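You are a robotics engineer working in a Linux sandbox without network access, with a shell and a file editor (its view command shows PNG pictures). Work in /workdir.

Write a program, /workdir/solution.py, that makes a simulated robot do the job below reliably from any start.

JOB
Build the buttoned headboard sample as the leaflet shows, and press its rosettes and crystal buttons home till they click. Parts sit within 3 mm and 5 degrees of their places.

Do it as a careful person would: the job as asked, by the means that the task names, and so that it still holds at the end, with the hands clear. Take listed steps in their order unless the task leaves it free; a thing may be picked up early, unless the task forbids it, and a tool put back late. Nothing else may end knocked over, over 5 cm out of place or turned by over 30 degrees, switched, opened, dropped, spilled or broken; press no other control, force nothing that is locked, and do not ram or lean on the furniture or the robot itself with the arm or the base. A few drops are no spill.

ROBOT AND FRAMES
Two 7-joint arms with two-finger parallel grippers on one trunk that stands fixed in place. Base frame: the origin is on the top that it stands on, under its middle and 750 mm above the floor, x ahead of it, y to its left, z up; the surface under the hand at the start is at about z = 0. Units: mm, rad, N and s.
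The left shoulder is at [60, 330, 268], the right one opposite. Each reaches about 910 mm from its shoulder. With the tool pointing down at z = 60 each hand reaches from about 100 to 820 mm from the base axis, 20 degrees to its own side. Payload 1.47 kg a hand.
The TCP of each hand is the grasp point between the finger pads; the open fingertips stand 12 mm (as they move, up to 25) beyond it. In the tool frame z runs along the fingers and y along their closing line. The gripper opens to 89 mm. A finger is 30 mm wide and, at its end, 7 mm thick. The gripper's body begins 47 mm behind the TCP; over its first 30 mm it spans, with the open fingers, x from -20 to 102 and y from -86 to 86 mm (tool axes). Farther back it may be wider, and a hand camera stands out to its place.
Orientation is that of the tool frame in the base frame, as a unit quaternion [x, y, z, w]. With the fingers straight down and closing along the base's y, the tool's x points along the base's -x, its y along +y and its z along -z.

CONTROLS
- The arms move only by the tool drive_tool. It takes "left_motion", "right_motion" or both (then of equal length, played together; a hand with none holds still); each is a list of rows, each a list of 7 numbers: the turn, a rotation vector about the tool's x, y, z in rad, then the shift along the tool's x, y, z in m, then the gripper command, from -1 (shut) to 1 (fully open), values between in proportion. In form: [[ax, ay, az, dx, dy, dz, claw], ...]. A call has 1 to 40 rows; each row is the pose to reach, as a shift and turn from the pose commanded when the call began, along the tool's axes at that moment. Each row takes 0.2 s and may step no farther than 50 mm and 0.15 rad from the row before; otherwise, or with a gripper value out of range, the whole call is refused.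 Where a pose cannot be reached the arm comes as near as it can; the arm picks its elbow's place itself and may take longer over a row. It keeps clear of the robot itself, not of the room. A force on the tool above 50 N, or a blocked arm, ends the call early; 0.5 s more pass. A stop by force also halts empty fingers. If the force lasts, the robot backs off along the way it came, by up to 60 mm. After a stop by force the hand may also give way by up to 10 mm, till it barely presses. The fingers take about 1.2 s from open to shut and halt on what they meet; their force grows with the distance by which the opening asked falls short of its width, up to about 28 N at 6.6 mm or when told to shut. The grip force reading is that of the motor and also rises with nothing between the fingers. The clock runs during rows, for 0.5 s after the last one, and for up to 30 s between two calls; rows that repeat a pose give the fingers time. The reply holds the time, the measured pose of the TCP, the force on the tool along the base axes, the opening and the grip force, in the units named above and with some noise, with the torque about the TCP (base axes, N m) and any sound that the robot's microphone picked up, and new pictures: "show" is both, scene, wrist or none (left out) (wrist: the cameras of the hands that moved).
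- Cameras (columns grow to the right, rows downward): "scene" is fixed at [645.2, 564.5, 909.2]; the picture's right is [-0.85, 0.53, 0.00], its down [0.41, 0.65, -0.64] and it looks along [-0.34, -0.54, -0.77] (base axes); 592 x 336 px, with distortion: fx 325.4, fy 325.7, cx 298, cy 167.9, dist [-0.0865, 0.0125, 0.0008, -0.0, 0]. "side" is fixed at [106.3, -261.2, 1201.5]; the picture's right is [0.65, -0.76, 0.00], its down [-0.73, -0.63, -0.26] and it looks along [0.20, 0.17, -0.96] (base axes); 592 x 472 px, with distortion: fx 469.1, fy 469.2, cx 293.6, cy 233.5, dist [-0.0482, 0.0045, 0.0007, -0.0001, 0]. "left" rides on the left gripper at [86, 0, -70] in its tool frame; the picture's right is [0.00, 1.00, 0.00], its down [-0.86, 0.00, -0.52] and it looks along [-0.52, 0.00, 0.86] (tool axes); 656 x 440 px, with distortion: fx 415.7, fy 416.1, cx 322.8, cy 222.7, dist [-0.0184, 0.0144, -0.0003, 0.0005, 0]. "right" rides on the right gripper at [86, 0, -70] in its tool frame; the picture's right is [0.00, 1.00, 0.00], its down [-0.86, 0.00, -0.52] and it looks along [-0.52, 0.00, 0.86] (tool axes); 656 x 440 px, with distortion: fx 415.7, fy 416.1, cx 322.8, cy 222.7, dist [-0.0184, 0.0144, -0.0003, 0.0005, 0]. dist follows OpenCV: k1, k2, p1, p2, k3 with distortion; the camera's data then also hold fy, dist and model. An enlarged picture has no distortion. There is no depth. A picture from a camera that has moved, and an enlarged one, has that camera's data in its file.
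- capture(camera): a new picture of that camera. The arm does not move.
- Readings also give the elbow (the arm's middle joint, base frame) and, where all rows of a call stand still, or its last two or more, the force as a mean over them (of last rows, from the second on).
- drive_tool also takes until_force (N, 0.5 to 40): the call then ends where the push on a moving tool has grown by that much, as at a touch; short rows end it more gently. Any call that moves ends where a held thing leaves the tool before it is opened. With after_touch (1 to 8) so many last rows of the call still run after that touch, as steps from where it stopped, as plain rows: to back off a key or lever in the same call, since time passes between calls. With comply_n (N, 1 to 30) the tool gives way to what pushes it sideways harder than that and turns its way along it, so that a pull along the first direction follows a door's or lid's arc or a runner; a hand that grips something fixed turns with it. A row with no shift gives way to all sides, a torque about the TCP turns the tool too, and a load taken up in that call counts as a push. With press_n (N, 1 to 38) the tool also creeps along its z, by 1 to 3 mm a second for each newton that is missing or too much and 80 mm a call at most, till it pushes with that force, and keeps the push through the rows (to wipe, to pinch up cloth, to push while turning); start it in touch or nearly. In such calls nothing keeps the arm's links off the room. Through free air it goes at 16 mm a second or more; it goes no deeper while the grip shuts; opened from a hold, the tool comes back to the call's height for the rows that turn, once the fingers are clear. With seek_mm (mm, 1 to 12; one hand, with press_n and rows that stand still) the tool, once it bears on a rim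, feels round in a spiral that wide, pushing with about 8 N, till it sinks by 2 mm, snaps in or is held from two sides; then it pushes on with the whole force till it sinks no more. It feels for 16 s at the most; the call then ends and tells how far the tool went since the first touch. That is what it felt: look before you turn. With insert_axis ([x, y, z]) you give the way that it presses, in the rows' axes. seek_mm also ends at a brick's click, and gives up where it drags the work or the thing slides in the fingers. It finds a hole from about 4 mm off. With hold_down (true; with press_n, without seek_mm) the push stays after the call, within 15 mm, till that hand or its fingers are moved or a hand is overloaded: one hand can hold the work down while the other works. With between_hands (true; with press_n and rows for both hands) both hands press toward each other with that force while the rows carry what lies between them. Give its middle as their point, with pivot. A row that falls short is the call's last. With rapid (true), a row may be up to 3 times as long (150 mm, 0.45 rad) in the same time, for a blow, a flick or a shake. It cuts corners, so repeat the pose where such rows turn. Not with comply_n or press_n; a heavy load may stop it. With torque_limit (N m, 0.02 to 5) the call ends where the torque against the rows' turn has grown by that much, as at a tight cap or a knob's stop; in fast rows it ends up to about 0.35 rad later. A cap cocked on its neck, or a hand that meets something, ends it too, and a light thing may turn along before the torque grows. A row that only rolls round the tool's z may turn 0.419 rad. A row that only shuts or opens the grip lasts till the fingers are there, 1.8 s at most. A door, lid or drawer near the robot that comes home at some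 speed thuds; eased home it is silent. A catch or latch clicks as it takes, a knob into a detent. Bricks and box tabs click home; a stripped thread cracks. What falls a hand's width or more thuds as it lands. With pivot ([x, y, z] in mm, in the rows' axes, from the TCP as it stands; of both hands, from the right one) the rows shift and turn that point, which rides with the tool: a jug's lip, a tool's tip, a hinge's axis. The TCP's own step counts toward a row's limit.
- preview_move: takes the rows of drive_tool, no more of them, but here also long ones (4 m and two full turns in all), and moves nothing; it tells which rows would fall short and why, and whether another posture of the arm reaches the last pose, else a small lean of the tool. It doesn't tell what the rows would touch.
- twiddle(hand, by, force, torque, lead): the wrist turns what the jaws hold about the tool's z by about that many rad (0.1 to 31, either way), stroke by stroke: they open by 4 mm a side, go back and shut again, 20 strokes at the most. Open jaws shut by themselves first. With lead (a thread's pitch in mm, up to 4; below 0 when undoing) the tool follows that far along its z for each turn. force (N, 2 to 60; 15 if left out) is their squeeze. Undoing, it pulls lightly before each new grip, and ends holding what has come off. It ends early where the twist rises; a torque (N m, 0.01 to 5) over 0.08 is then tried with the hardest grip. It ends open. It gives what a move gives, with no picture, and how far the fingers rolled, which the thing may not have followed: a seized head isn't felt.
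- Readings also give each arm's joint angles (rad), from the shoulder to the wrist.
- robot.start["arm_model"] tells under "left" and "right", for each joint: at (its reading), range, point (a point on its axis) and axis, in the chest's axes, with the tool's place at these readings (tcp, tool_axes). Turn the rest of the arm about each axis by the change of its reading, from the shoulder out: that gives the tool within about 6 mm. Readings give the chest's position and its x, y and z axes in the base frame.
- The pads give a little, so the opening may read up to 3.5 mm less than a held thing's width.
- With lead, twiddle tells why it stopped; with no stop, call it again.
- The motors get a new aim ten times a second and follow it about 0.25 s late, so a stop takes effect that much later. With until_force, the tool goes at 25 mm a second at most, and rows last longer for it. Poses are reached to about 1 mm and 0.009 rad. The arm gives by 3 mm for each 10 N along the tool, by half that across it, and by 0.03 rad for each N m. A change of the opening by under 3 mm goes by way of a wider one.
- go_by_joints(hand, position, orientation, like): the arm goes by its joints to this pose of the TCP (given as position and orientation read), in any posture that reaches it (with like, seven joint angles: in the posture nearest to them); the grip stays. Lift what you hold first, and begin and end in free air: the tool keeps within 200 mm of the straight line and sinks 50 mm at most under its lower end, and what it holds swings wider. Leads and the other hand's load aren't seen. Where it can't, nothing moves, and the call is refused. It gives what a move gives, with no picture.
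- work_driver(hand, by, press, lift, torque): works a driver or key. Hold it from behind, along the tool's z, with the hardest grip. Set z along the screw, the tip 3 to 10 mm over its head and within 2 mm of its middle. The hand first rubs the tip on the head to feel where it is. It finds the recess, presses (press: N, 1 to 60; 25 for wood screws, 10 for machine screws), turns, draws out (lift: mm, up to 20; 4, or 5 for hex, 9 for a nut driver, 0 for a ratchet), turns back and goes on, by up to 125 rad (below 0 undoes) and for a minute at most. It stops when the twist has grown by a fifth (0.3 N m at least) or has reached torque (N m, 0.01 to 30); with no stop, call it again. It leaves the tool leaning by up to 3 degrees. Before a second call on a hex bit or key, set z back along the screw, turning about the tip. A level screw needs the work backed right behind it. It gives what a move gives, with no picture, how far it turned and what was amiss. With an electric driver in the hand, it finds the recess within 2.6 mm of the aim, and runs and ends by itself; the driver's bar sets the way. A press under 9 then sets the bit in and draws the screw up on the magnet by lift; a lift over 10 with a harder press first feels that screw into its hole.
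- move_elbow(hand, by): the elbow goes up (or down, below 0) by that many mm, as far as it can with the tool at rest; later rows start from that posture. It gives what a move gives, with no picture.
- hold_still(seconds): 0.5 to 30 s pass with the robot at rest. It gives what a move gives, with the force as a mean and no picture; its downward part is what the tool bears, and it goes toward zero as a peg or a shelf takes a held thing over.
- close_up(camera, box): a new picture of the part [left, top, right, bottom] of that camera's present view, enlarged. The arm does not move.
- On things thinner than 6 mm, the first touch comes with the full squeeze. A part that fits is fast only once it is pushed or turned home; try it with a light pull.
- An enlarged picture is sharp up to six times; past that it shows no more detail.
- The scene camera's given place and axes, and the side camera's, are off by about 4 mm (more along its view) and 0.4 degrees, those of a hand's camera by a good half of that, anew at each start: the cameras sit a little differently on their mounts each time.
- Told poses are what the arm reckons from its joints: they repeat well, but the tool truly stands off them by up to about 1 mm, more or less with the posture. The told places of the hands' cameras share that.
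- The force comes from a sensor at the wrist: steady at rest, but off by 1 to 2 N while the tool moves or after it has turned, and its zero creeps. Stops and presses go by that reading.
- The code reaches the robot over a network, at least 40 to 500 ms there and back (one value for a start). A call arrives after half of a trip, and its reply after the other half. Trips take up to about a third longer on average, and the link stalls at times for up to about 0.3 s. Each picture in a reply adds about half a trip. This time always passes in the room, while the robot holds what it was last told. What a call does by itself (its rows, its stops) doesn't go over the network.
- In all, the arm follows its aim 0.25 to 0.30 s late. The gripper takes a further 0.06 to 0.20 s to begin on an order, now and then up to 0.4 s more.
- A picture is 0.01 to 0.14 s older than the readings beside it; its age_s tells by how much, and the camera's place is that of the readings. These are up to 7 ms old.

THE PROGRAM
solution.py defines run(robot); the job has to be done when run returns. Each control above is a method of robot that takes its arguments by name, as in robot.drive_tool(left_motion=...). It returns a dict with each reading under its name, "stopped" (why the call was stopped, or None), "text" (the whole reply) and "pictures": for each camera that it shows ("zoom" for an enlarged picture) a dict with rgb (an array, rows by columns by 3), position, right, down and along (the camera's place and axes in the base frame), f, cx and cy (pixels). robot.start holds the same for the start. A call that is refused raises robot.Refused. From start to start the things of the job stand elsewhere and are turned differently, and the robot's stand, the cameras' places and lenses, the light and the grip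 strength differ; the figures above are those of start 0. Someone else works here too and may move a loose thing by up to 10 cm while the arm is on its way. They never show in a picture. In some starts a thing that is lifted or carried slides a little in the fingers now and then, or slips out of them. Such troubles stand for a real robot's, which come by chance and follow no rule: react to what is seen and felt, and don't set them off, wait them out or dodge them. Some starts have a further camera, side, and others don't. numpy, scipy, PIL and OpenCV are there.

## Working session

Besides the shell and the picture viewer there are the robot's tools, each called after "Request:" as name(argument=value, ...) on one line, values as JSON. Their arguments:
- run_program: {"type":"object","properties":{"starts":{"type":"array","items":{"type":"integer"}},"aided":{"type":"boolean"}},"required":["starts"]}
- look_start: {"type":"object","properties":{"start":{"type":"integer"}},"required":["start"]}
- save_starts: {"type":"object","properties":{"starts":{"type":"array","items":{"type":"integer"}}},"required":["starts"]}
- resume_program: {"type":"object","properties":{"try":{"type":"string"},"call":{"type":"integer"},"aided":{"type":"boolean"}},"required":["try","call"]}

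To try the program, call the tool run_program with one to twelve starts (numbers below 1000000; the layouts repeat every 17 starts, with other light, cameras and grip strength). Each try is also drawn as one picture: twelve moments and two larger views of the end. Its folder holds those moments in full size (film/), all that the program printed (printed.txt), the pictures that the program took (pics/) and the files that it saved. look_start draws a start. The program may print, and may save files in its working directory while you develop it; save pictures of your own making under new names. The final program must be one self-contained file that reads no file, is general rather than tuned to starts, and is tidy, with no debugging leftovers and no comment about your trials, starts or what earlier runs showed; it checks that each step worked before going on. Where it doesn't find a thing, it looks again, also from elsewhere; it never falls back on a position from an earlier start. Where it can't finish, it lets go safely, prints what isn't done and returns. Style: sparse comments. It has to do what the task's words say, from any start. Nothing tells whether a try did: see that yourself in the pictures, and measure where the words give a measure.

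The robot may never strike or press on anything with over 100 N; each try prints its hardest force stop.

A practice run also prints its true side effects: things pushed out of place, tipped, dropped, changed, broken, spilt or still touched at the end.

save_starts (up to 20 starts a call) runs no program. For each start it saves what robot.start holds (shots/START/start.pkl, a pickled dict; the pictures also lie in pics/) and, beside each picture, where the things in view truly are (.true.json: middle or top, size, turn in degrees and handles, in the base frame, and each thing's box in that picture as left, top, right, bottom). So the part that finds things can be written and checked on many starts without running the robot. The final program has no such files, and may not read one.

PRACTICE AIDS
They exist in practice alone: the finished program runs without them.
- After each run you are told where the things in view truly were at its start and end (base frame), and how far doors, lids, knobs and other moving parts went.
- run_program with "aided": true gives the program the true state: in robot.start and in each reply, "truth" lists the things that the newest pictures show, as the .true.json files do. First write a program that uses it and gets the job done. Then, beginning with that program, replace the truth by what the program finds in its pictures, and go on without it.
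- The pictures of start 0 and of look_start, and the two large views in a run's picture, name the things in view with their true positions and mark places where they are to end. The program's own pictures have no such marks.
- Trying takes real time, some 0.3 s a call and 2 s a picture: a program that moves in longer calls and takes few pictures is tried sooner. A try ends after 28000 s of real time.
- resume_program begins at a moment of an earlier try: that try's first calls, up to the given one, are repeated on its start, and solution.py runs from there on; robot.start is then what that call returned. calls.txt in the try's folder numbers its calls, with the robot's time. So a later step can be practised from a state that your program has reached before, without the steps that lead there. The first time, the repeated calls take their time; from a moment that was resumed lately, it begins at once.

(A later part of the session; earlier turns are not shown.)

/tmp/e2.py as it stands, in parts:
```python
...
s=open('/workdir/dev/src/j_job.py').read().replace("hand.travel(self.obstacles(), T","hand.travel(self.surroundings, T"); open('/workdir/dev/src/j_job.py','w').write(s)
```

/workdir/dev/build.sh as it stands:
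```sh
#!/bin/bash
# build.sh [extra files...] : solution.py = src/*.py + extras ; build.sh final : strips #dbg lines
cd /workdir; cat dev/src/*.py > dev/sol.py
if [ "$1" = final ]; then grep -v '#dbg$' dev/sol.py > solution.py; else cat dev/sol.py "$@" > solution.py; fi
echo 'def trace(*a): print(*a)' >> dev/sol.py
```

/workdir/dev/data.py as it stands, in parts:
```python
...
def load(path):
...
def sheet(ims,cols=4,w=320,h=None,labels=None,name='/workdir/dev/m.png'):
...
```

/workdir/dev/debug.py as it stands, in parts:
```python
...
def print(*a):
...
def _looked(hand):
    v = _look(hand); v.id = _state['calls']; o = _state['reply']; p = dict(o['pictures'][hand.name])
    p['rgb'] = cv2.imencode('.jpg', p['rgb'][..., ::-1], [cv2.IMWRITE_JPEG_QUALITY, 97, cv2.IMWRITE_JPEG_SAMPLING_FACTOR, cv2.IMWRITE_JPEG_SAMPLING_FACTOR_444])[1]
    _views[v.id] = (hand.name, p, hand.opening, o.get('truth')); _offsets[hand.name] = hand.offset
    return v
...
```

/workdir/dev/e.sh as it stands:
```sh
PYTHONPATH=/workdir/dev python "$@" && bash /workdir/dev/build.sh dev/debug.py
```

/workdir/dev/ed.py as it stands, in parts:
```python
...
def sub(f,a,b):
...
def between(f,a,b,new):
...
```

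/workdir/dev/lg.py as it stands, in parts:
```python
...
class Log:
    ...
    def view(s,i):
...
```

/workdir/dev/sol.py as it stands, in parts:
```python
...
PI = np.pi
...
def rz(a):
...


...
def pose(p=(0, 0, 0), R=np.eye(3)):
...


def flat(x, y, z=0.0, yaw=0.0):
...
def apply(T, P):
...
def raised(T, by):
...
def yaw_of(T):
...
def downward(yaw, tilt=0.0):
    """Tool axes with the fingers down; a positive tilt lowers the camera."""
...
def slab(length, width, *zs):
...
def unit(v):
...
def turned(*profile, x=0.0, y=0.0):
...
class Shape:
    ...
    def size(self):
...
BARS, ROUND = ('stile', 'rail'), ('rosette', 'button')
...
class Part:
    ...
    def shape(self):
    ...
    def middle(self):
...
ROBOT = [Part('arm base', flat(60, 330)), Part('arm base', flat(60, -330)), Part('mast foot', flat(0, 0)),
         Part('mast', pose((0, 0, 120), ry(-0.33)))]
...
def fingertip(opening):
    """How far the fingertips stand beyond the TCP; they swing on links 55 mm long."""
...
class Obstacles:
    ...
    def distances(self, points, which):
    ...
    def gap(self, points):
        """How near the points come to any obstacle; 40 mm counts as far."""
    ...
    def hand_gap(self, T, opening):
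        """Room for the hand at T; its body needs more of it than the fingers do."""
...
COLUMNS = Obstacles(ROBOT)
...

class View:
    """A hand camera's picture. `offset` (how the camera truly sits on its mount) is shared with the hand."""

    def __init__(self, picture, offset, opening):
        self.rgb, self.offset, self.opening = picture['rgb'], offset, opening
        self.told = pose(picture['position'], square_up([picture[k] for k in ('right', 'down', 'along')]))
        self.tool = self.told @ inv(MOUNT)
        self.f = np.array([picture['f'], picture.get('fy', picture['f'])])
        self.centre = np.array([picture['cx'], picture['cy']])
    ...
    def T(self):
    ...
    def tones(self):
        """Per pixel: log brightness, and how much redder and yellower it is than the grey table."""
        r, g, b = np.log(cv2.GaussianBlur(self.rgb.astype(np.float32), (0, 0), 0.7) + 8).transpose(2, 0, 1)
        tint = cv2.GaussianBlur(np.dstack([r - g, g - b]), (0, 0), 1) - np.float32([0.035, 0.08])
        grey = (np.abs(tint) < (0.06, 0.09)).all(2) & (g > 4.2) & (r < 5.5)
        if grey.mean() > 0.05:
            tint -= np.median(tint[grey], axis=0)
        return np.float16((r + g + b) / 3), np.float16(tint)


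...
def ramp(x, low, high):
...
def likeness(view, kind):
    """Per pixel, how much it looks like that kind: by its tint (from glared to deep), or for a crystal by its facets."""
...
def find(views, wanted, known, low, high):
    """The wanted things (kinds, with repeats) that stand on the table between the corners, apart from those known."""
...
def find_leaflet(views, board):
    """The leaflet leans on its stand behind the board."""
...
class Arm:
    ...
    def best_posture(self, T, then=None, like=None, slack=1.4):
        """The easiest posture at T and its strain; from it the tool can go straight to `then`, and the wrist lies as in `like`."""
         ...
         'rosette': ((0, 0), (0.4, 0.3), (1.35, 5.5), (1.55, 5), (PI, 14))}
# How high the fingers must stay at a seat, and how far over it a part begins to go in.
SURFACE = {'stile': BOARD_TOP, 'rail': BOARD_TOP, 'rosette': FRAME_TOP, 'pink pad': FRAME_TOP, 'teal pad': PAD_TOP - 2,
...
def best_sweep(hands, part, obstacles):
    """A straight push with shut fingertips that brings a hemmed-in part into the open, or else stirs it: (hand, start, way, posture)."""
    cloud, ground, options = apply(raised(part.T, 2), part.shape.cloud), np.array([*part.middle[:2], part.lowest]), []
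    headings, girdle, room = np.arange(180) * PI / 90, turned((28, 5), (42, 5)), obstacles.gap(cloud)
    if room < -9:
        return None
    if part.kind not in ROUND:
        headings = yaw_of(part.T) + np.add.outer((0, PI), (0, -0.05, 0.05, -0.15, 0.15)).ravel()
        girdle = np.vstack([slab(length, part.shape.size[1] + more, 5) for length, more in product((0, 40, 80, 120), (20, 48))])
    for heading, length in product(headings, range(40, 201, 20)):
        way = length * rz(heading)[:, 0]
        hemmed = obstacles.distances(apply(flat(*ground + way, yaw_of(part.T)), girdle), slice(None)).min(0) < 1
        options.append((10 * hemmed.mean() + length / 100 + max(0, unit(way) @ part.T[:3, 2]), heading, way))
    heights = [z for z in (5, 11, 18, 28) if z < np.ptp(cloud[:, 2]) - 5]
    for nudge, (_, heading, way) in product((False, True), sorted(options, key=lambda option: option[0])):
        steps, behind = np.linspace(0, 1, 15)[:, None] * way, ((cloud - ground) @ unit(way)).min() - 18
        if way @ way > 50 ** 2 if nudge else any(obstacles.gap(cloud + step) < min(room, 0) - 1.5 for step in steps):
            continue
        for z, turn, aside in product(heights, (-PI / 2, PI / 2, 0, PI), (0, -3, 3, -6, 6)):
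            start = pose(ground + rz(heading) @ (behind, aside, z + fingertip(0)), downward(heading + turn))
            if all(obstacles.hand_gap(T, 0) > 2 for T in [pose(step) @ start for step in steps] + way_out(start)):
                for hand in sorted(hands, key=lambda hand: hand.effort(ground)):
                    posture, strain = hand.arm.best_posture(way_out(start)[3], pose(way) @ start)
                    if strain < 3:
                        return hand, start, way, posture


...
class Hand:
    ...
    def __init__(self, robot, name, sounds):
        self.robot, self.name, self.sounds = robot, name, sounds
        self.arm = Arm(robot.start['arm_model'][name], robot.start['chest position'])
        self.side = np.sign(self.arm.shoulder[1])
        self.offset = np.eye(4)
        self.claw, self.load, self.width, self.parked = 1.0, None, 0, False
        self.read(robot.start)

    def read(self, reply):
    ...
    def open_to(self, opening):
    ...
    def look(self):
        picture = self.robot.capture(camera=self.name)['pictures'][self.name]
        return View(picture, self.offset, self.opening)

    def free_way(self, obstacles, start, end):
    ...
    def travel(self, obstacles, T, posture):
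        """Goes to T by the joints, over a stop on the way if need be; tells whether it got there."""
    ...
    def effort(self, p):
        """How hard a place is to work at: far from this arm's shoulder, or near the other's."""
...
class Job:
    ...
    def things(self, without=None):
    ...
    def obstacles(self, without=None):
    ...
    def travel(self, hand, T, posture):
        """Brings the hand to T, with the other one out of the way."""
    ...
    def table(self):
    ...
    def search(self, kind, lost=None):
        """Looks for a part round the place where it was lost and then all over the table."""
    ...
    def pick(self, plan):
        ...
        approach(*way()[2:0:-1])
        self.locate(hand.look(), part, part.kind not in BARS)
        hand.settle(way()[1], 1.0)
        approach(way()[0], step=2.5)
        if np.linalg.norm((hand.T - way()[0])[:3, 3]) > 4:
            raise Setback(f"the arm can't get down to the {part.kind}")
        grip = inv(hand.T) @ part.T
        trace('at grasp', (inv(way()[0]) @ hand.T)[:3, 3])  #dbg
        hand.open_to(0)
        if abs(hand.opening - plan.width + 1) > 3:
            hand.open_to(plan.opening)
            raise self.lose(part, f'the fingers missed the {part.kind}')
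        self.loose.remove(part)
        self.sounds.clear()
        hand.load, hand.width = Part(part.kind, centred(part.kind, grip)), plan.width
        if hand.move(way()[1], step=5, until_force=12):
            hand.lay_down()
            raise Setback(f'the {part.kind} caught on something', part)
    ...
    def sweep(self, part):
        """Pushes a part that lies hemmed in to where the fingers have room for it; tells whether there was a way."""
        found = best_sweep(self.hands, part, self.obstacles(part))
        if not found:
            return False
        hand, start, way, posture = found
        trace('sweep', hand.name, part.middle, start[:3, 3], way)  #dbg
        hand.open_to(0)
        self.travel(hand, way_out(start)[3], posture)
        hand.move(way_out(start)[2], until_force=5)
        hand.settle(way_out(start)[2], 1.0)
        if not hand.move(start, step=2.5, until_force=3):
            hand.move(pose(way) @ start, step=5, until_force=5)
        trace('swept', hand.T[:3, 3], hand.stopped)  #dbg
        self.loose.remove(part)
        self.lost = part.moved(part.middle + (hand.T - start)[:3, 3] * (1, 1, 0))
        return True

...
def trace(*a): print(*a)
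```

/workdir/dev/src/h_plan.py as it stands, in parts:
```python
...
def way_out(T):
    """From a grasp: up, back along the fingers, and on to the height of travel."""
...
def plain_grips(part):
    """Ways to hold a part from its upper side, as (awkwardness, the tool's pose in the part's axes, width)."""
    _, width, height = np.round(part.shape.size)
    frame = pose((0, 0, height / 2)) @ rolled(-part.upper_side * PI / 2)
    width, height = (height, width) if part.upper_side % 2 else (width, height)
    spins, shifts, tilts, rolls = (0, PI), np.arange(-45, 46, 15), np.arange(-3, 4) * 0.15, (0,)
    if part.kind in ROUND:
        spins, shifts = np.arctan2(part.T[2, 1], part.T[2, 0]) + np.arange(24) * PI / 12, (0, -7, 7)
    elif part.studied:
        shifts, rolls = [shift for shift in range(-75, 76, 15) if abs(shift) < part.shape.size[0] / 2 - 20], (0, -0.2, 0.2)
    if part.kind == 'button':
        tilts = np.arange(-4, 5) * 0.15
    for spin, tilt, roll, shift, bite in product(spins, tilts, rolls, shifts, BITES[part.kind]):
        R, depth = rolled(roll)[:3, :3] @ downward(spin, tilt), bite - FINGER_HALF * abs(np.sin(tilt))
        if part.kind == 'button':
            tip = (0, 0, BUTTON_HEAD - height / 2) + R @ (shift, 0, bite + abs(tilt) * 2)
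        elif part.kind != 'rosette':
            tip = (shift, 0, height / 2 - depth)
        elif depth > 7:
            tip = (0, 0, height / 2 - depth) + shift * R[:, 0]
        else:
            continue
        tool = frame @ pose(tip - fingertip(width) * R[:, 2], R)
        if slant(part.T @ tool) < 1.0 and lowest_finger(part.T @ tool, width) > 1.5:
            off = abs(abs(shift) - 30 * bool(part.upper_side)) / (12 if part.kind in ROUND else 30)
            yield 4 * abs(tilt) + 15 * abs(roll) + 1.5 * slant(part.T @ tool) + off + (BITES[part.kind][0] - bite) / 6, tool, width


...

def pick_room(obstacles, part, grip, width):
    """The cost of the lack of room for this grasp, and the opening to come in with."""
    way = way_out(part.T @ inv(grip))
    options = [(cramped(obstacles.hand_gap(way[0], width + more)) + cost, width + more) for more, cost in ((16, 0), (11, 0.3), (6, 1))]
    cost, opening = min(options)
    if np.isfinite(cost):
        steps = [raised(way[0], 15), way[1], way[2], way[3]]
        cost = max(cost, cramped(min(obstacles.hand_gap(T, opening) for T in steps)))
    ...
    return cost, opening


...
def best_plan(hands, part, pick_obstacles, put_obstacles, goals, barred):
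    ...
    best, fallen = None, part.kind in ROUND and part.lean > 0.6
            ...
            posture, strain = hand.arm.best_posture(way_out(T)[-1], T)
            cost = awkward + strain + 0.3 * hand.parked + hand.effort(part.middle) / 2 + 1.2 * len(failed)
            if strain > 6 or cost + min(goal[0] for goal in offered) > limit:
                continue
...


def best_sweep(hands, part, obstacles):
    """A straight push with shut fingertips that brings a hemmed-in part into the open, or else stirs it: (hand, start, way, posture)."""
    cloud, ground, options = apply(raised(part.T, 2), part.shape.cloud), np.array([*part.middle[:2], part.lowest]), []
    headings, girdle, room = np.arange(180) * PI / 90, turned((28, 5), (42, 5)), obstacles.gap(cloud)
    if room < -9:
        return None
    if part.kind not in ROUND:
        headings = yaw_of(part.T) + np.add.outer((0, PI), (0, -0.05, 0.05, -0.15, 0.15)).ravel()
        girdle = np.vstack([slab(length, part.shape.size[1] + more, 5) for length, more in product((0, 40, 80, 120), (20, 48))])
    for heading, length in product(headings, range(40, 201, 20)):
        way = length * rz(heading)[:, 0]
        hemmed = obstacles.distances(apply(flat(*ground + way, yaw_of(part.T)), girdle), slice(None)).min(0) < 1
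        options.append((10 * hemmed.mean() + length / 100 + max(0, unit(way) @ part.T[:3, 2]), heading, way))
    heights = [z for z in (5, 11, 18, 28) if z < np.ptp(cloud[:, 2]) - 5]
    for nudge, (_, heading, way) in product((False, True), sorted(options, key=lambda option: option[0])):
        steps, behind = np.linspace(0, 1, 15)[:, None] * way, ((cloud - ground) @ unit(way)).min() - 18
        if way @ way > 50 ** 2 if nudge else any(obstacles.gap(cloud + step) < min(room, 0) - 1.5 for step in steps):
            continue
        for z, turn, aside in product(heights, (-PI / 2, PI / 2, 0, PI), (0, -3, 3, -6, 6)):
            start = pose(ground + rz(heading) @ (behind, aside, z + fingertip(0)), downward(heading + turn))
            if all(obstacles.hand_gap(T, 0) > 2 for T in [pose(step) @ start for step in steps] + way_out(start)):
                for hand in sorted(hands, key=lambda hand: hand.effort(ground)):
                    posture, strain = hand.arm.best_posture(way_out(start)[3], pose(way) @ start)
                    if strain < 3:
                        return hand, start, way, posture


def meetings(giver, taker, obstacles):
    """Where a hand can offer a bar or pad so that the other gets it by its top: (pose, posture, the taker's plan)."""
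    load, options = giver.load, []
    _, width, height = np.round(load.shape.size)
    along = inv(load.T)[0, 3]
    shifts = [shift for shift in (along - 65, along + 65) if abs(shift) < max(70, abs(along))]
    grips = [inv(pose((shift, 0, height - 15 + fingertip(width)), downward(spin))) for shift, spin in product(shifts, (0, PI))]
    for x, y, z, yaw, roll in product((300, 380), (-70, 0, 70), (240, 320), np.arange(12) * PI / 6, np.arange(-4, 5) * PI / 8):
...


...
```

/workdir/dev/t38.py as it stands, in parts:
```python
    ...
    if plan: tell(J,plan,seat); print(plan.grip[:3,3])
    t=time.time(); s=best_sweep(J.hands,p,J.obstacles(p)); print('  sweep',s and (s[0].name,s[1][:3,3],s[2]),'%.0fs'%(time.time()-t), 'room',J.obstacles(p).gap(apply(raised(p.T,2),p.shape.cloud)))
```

```bash
cd /workdir/dev; cat > /tmp/e1.py <<'EOF'
from ed import *
sub('h_', '''            cost = awkward + strain + 0.3 * hand.parked + hand.effort(part.middle) / 2 + 1.2 * len(failed)
''', '''            cost = awkward + strain + crowding(T) + 0.3 * hand.parked + hand.effort(part.middle) / 2 + 1.2 * len(failed)
''')
sub('h_', '''def pick_room(''', '''def crowding(T):
    """The robot keeps a hand off its own body as if the fingers were wide open."""
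    return 8 * ramp(COLUMNS.gap(apply(T, [(0, -50, 0), (0, 50, 0)])), 34, 22)


def pick_room(''')
sub('h_', "        tilts = np.arange(-4, 5) * 0.15\n", "        tilts = np.arange(-6, 7) * 0.15\n")
between('h_', 'def best_sweep', 'def meetings', '''def best_sweep(hands, part, obstacles):
    """A push with shut fingertips that brings a hemmed-in part into the open, or at least stirs it: (hand, start, way, posture)."""
    cloud, ground, options = apply(raised(part.T, 2), part.shape.cloud), np.array([*part.middle[:2], part.lowest]), []
    headings, girdle, room = np.arange(180) * PI / 90, turned((28, 5), (42, 5)), min(obstacles.gap(cloud), 0)
    if room < -9:
        return None
    if part.kind not in ROUND:
        headings = yaw_of(part.T) + np.add.outer((0, PI), (0, -0.05, 0.05, -0.15, 0.15)).ravel()
        girdle = np.vstack([slab(length, part.shape.size[1] + more, 5) for length, more in product((0, 40, 80, 120), (20, 48))])
    for heading, length in product(headings, range(40, 201, 20)):
        way = length * rz(heading)[:, 0]
        hemmed = obstacles.distances(apply(flat(*ground + way, yaw_of(part.T)), girdle), slice(None)).min(0) < 1
        blocked = any(obstacles.gap(cloud + share * way) < room - 1.5 for share in np.linspace(0, 1, 15))
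        if length == 40 or not blocked:
            options.append((20 * blocked + 10 * hemmed.mean() + length / 100 + max(0, unit(way) @ part.T[:3, 2]), heading, way))

    @lru_cache(None)
    def starts(heading):
        behind = ((cloud - ground) @ rz(heading)[:, 0]).min() - 18
        heights = [z + fingertip(0) for z in (5, 11, 18, 28) if z < np.ptp(cloud[:, 2]) - 2.5]
        poses = [pose(ground + rz(heading) @ (behind, aside, z), downward(heading + turn))
                 for z, turn, aside in product(heights, (-PI / 2, PI / 2, 0, PI), (0, -3, 3, -6, 6))]
        return [start for start in poses if all(obstacles.hand_gap(T, 0) > 2 for T in way_out(start))]

    for _, heading, way in sorted(options, key=lambda option: option[0]):
        for start in starts(heading):
            if all(obstacles.hand_gap(pose(share * way) @ start, 0) > 2 for share in np.linspace(1, 0, 15)):
                for hand in sorted(hands, key=lambda hand: hand.effort(ground)):
                    posture, strain = hand.arm.best_posture(way_out(start)[3], pose(way) @ start)
                    if strain < 3:
                        return hand, start, way, posture


''')
EOF
cat ed.py; bash e.sh /tmp/e1.py; grep -n "def meetings" src/h_plan.py; timeout 550 python t38.py 026_start22:469 025_start31:1054 025_start30:730 | grep -v round; python lg.py 026_start22 463 465 467 469 -full
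```

```text
import glob
def _p(f): return glob.glob('/workdir/dev/src/'+f.replace('.py','')+'*.py')[0]
def sub(f,a,b):
    f=_p(f); s=open(f).read(); assert s.count(a)==1,(f,a,s.count(a)); open(f,'w').write(s.replace(a,b))
def between(f,a,b,new):
    f=_p(f); s=open(f).read(); i=s.index(a); j=s.index(b,i) if b else len(s); open(f,'w').write(s[:i]+new+s[j:])
193:def meetings(giver, taker, obstacles):
026_start22:469 [327.4  83.8   9.5] lean 3.12 plan False 6s
  sweep None 5s room 0.31634948642056315
025_start31:1054 [303.9 118.7  21.9] lean 2.42 plan False 7s
  sweep ('left', array([277.5,  98.4,  61.9]), array([53.5, 59.5,  0. ])) 2s room -6.626345359108129
025_start30:730 [421.8  76.2  53.3] lean 1.19 plan False 5s
  sweep ('left', array([453.2,  67.6,  77.8]), array([-118.2,   20.8,    0. ])) 4s room -5.4210543860810105
```

View /workdir/dev/m.png

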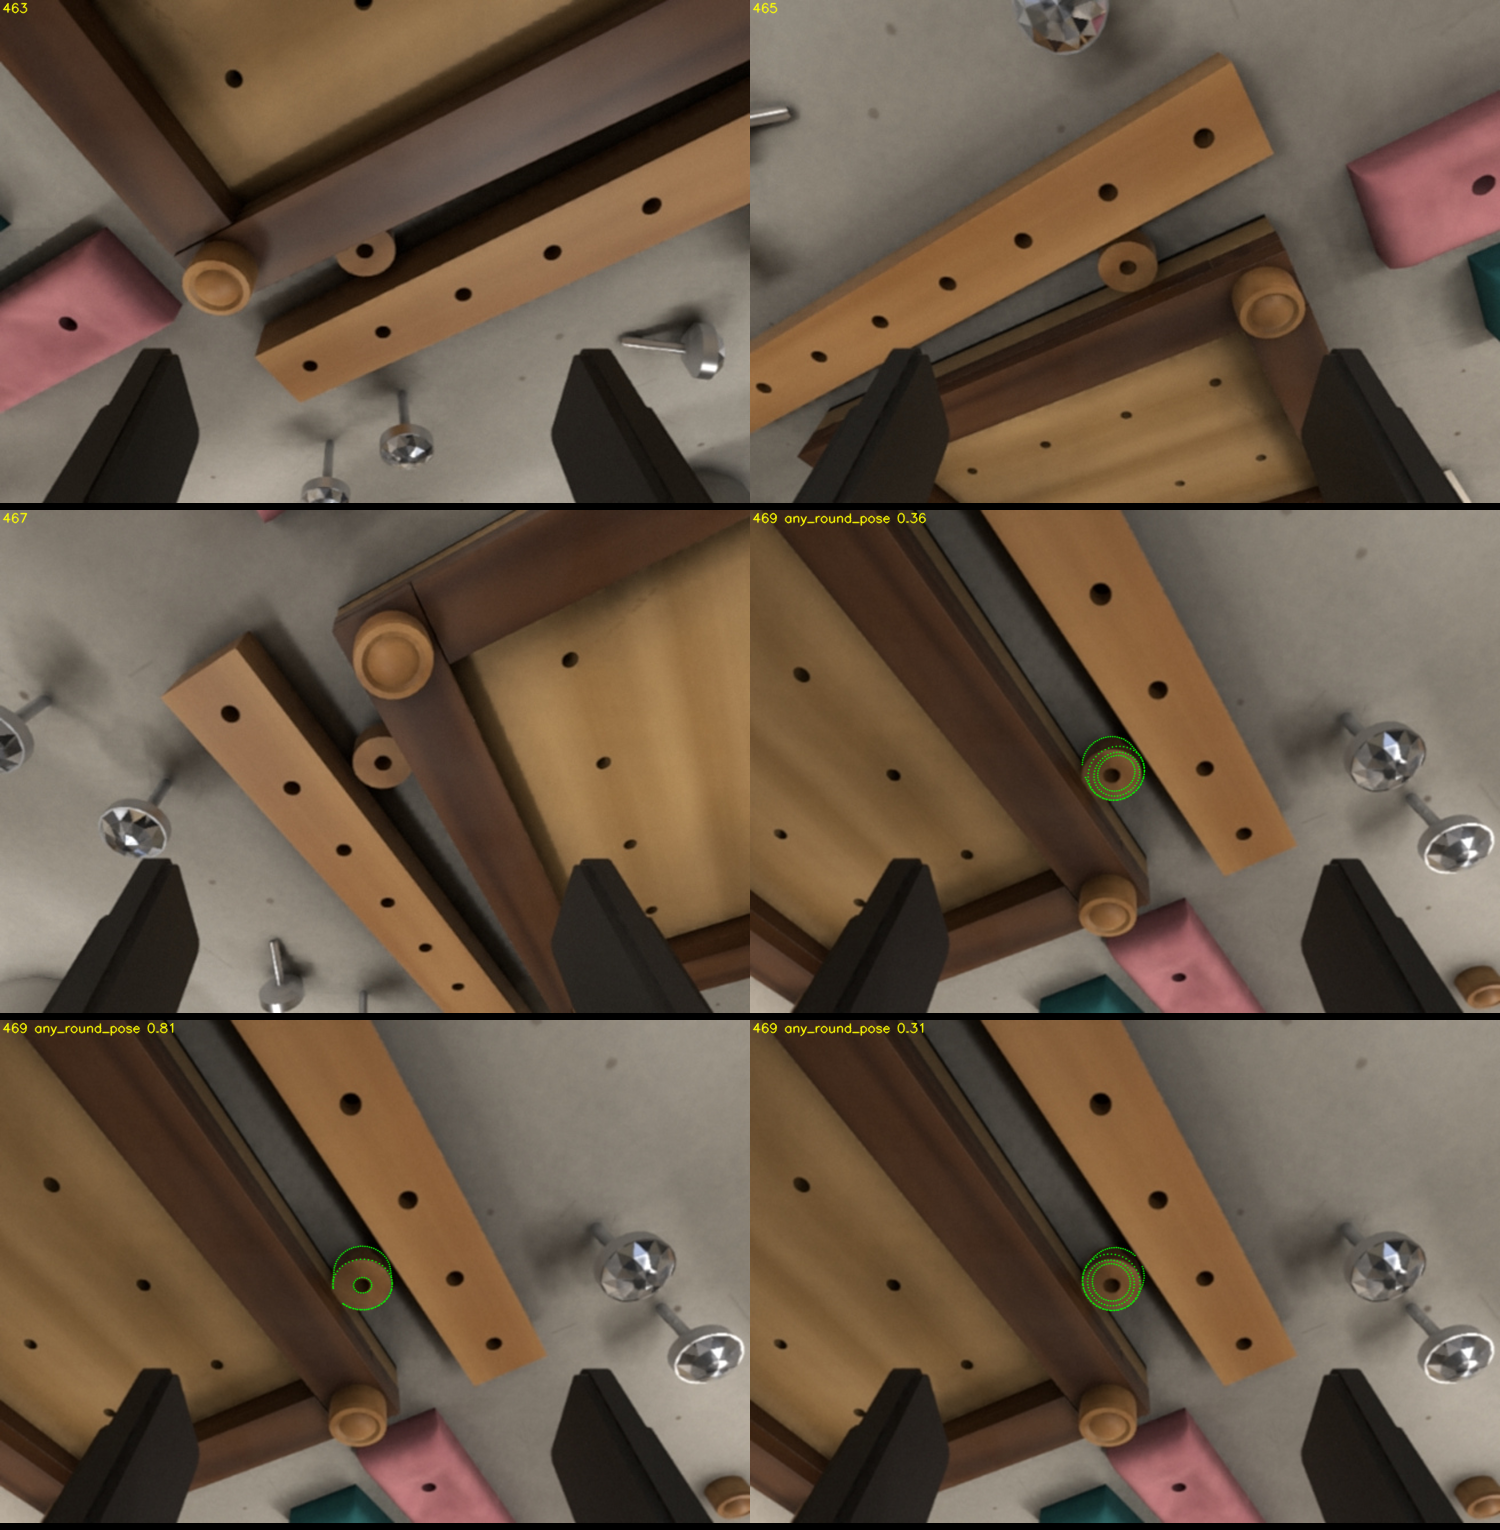

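```bash
cd /workdir/dev; cat > /tmp/e1.py <<'EOF'
from ed import *
between('h_', '''    @lru_cache(None)
    def starts(heading):''', 'def meetings', '''    @lru_cache(None)
    def starts(heading):
        behind, found = ((cloud - ground) @ rz(heading)[:, 0]).min() - 18, []
        heights = [z for z in (5, 11, 18, 28) if z < np.ptp(cloud[:, 2]) - 2.5]
        for (opening, turn, middle), z, aside in product(PUSHERS, heights, (0, -3, 3, -6, 6)):
            start = pose(ground + rz(heading) @ (behind, middle + aside, z + fingertip(opening)), downward(heading + turn))
            if all(obstacles.hand_gap(T, opening) > 2 for T in way_out(start)):
                found.append((opening, start))
        return found

    for _, heading, way in sorted(options, key=lambda option: option[0]):
        for opening, start in starts(heading):
            if all(obstacles.hand_gap(pose(share * way) @ start, opening) > 2 for share in np.linspace(1, 0, 15)):
                for hand in sorted(hands, key=lambda hand: hand.effort(ground)):
                    posture, strain = hand.arm.best_posture(way_out(start)[3], pose(way) @ start)
                    if strain < 3:
                        return hand, opening, start, way, posture


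''')
sub('h_', '''    """A push with shut fingertips that brings a hemmed-in part into the open, or at least stirs it: (hand, start, way, posture)."""''',
 '''    """A push that brings a hemmed-in part into the open, or at least stirs it: (hand, opening, start, way, posture)."""''')
sub('h_', '''# How high the fingers must stay''', '''# Ways to push, with shut fingers or with one finger's edge: (opening, turn, the TCP's offset to the side).
PUSHERS = [(0, turn, 0) for turn in (-PI / 2, PI / 2, 0, PI)] + list(product((85,), (0, PI), (-47, 47)))
# How high the fingers must stay''')
sub('j_', "        hand, start, way, posture = found\n", "        hand, opening, start, way, posture = found\n")
sub('j_', """        hand.open_to(0)
        self.travel(hand, way_out(start)[3], posture)""", """        hand.open_to(opening)
        self.travel(hand, way_out(start)[3], posture)""")

sub('d_', '''class View:''', '''def log_colours(rgb, blur):
    return np.log(cv2.GaussianBlur(rgb.astype(np.float32), (0, 0), blur) + 8).transpose(2, 0, 1)


class WhiteBalance:
    """Takes a camera's colour cast out of its pictures; from high up, the commonest tint is that of the grey table."""
    TINTS = np.arange(-0.8, 0.801, 0.01)

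    def __init__(self):
        self.counts = np.zeros((len(self.TINTS) - 1,) * 2)

    def learn(self, rgb):
        r, g, b = log_colours(rgb[::2, ::2], 1)
        lit = (g > 3.9) & (np.max([r, g, b], 0) < 5.5)
        self.counts += np.histogram2d((r - g)[lit], (g - b)[lit], self.TINTS)[0]

    def corrected(self, rgb):
        counts = cv2.GaussianBlur(self.counts, (0, 0), 1.5)
        redder, yellower = self.TINTS[list(np.unravel_index(counts.argmax(), counts.shape))] + 0.005
        return np.uint8(np.clip(rgb * np.exp([-1.06 * redder, 0, 1.06 * yellower]) + 0.5, 0, 255))


class View:''')
sub('d_', '''        r, g, b = np.log(cv2.GaussianBlur(self.rgb.astype(np.float32), (0, 0), 0.7) + 8).transpose(2, 0, 1)
        tint = cv2.GaussianBlur(np.dstack([r - g, g - b]), (0, 0), 1) - np.float32([0.035, 0.08])
''', '''        r, g, b = log_colours(self.rgb, 0.7)
        tint = cv2.GaussianBlur(np.dstack([r - g, g - b]), (0, 0), 1)
''')
sub('i_', '''        self.offset = np.eye(4)
''', '''        self.offset, self.balance = np.eye(4), WhiteBalance()
        self.balance.learn(robot.start['pictures'][name]['rgb'])
''')
sub('i_', '''        return View(picture, self.offset, self.opening)
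''', '''        if self.T[2, 3] > 280:
            self.balance.learn(picture['rgb'])
        return View({**picture, 'rgb': self.balance.corrected(picture['rgb'])}, self.offset, self.opening)
''')
EOF
bash e.sh /tmp/e1.py; sed -i "s/print('  sweep',s and (s\[0\].name,s\[1\]\[:3,3\],s\[2\])/print('  sweep',s and (s[0].name,s[1],s[2][:3,3],s[3])/" t38.py
sed -i "s/p\['rgb'\] = cv2.imencode('.jpg', p\['rgb'\]\[..., ::-1\]/p['rgb'] = cv2.imencode('.jpg', v.rgb[..., ::-1]/" debug.py; grep -n imencode debug.py | cut -c1-90; python -c "
import pickle; s=pickle.load(open('/workdir/shots/100/start.pkl','rb')); print(s['pictures'].keys(), s['pictures']['left']['rgb'].dtype)"; timeout 550 python t38.py 026_start22:469 025_start30:730 | grep -v round
```

```text
26:    p['rgb'] = cv2.imencode('.jpg', v.rgb[..., ::-1], [cv2.IMWRITE_JPEG_QUALITY, 97, cv
dict_keys(['scene', 'right', 'left', 'side']) uint8
026_start22:469 [327.4  83.8   9.5] lean 3.12 plan False 6s
  sweep ('left', 85, array([280.4,  51.8,  25.1]), array([ 0., 40.,  0.])) 2s room 0.31634948642056315
025_start30:730 [421.8  76.2  53.3] lean 1.19 plan False 5s
  sweep ('left', 0, array([453.7,  70.5,  87.8]), array([-118.2,   20.8,    0. ])) 3s room -5.4210543860810105
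```

```bash
cd /workdir/dev; cat > /tmp/e1.py <<'EOF'
from ed import *
sub('h_', "np.ptp(cloud[:, 2]) - 2.5]", "np.ptp(cloud[:, 2]) - 5]")
sub('h_', "for (opening, turn, middle), z, aside in product(PUSHERS, heights, (0, -3, 3, -6, 6)):", "for z, (opening, turn, middle), aside in product(heights, PUSHERS, (0, -3, 3, -6, 6)):")
sub('h_', "        return found\n", "        return sorted(found, key=lambda option: option[0])\n")
EOF
bash e.sh /tmp/e1.py
cat > t42.py <<'EOF'
"""first look offline with white balance"""
from lg import *
import re,time
np.set_printoptions(precision=2,suppress=True)
st=pickle.load(open('/workdir/shots/0/start.pkl','rb'))
class R: start=st
for run in sys.argv[1:]:
    L=Log(run); txt=open(f'/workdir/runs/{run}/trace.txt').read(); last=int(re.search(r'\[(\d+)\] board \[',txt).group(1)); t=time.time()
    W={h:WhiteBalance() for h in ('left','right')}; V=[]; truth={}
    for h in W: W[h].learn(cv2.imread(f'/workdir/runs/{run}/pics/000_{h}.png')[...,::-1])
    for i in sorted(L.raw):
        if i>last: break
        v=L.view(i)
        if v.tool[2,3]>280: W[v.hand].learn(v.rgb)
        v.rgb=W[v.hand].corrected(v.rgb); V.append(v)
    print(run,len(V),{h:W[h].corrected(np.full((1,1,3),100,np.uint8)).ravel() for h in W})
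    J=Job(R); J.board=find(V[:6],['board'],ROBOT,(0,-700),(800,900))[0]; J.leaflet=find_leaflet(V,J.board)
    J.holder=next((p for p in find(V,['holder'],J.things(),*J.table()) if p.score>.3),None); print(' board %.2f'%J.board.score,'holder',J.holder and round(J.holder.score,2))
    for family in (('pink pad', 'teal pad'), ('stile', 'rail'), ('rosette',), ('button',)):
        wanted=[k for k in J.missing if k in family]; F=find(V,wanted,J.things(),*J.table()); print('  ',family,[round(float(p.score),2) for p in F],flush=True)
        for p in F:
            if p.score>.3 and p.kind in J.missing: J.loose.append(p)
    print('  missing',J.missing,'%.0fs'%(time.time()-t),flush=True)
    if '35' in run: sheet([v.rgb[...,::-1] for v in V[-20::2][:9]],3,500,340,[v.hand for v in V[-20::2][:9]])
EOF
(timeout 560 python t42.py 026_start35 025_start17 026_start36 > /tmp/a.txt 2>&1) & timeout 560 python t42.py 025_start31 025_start30 025_start33 > /tmp/b.txt 2>&1; wait; cat /tmp/a.txt /tmp/b.txt
```

```text
026_start35 33 {'left': array([103, 100, 104], dtype=uint8), 'right': array([140, 100,  87], dtype=uint8)}
 board 0.66 holder 0.6
   ('pink pad', 'teal pad') [0.89, 0.85, 0.83, 0.79]
   ('stile', 'rail') [0.83, 0.8, 0.79, 0.77]
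   ('rosette',) [0.7, 0.63, 0.56, 0.56]
   ('button',) [0.64, 0.62, 0.58, 0.56, 0.56, 0.51, 0.5, 0.49, 0.2, 0.12, 0.12]
  missing [] 40s
025_start17 33 {'left': array([ 97, 100, 113], dtype=uint8), 'right': array([ 96, 100, 111], dtype=uint8)}
 board 0.80 holder 0.71
   ('pink pad', 'teal pad') [0.82, 0.79, 0.76, 0.76]
   ('stile', 'rail') [0.78, 0.73, 0.7, 0.59]
   ('rosette',) [0.67, 0.64, 0.61, 0.59]
   ('button',) [0.58, 0.56, 0.54, 0.54, 0.52, 0.47, 0.46, 0.43]
  missing [] 40s
026_start36 30 {'left': array([ 99, 100, 101], dtype=uint8), 'right': array([101, 100, 102], dtype=uint8)}
 board 0.86 holder 0.67
   ('pink pad', 'teal pad') [0.88, 0.87, 0.85, 0.83]
   ('stile', 'rail') [0.84, 0.82, 0.78, 0.77]
   ('rosette',) [0.7, 0.7, 0.67, 0.67]
   ('button',) [0.62, 0.61, 0.59, 0.58, 0.56, 0.53, 0.51, 0.34, 0.1]
  missing [] 33s
025_start31 32 {'left': array([108, 100, 101], dtype=uint8), 'right': array([102, 100,  99], dtype=uint8)}
 board 0.49 holder 0.81
   ('pink pad', 'teal pad') [0.87, 0.85, 0.81, 0.8]
   ('stile', 'rail') [0.79, 0.77, 0.77, 0.75]
   ('rosette',) [0.63, 0.63, 0.6, 0.55]
   ('button',) [0.56, 0.54, 0.54, 0.54, 0.53, 0.53, 0.52, 0.51, 0.26, 0.18, 0.16, 0.13, 0.13, 0.11]
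  missing [] 37s
025_start30 40 {'left': array([103, 100,  99], dtype=uint8), 'right': array([ 94, 100, 105], dtype=uint8)}
 board 0.57 holder 0.84
   ('pink pad', 'teal pad') [0.85, 0.82, 0.8, 0.75]
   ('stile', 'rail') [0.79, 0.76, 0.76, 0.74]
   ('rosette',) [0.64, 0.63, 0.62, 0.62, 0.1]
   ('button',) [0.59, 0.56, 0.55, 0.55, 0.53, 0.52, 0.5, 0.46]
  missing [] 49s
025_start33 30 {'left': array([104, 100,  99], dtype=uint8), 'right': array([102, 100, 103], dtype=uint8)}
 board 0.42 holder 0.63
   ('pink pad', 'teal pad') [0.87, 0.85, 0.84, 0.82]
   ('stile', 'rail') [0.81, 0.75, 0.69, 0.56]
   ('rosette',) [0.68, 0.61, 0.6, 0.56]
   ('button',) [0.59, 0.57, 0.57, 0.56, 0.54, 0.52, 0.49, 0.49, 0.12]
  missing [] 35s
```

View /workdir/dev/m.png

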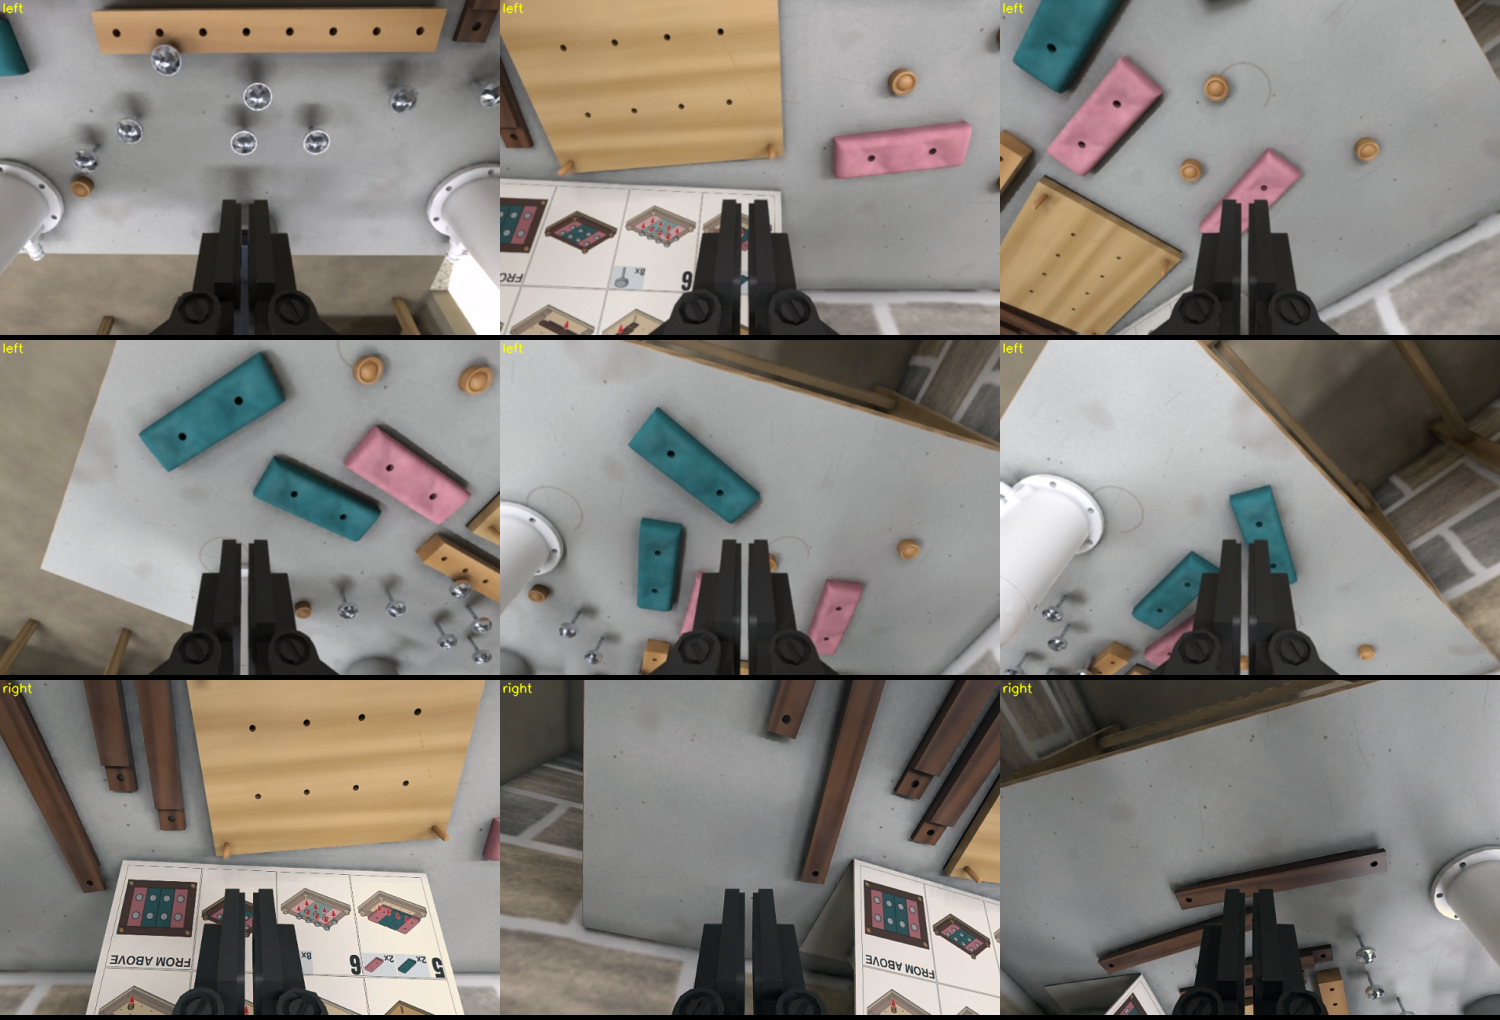

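```bash
cd /workdir/dev; cat > t43.py <<'EOF'
from data import *
ims=[];lab=[]
for a in sys.argv[1:]:
    k,h=a[:-1],{'l':'left','r':'right'}[a[-1]]
    if os.path.exists(f'/workdir/shots/{k}'): p=pickle.load(open(f'/workdir/shots/{k}/start.pkl','rb'))['pictures'][h]
    else:
        import glob; p=dict(pickle.load(open('/workdir/shots/0/start.pkl','rb'))['pictures'][h]); p['rgb']=cv2.imread(sorted(glob.glob(f'/workdir/runs/*_start{k}/pics/000_{h}.png'))[-1])[...,::-1]
    W=WhiteBalance(); W.learn(p['rgb']); v=View({**p,'rgb':W.corrected(p['rgb'])},np.eye(4),89)
    m=np.zeros(v.rgb.shape)
    for kind,c in (('board',(0,200,200)),('stile',(200,0,0)),('pink pad',(200,0,255)),('teal pad',(0,255,0)),('rosette',(0,0,255))):
        m+=likeness(v,kind)[...,None]/255*np.array(c)
    ims+=[v.rgb[...,::-1].copy(),np.uint8(np.clip(m,0,255))]; lab+=[a,'']
sheet(ims,4,390,262,lab)
EOF
sed -i '1a import os' t43.py; python t43.py 101l 101r 135l 135r 109l 109r 129r 132r 33l 31l
```

```text
(no output)
```

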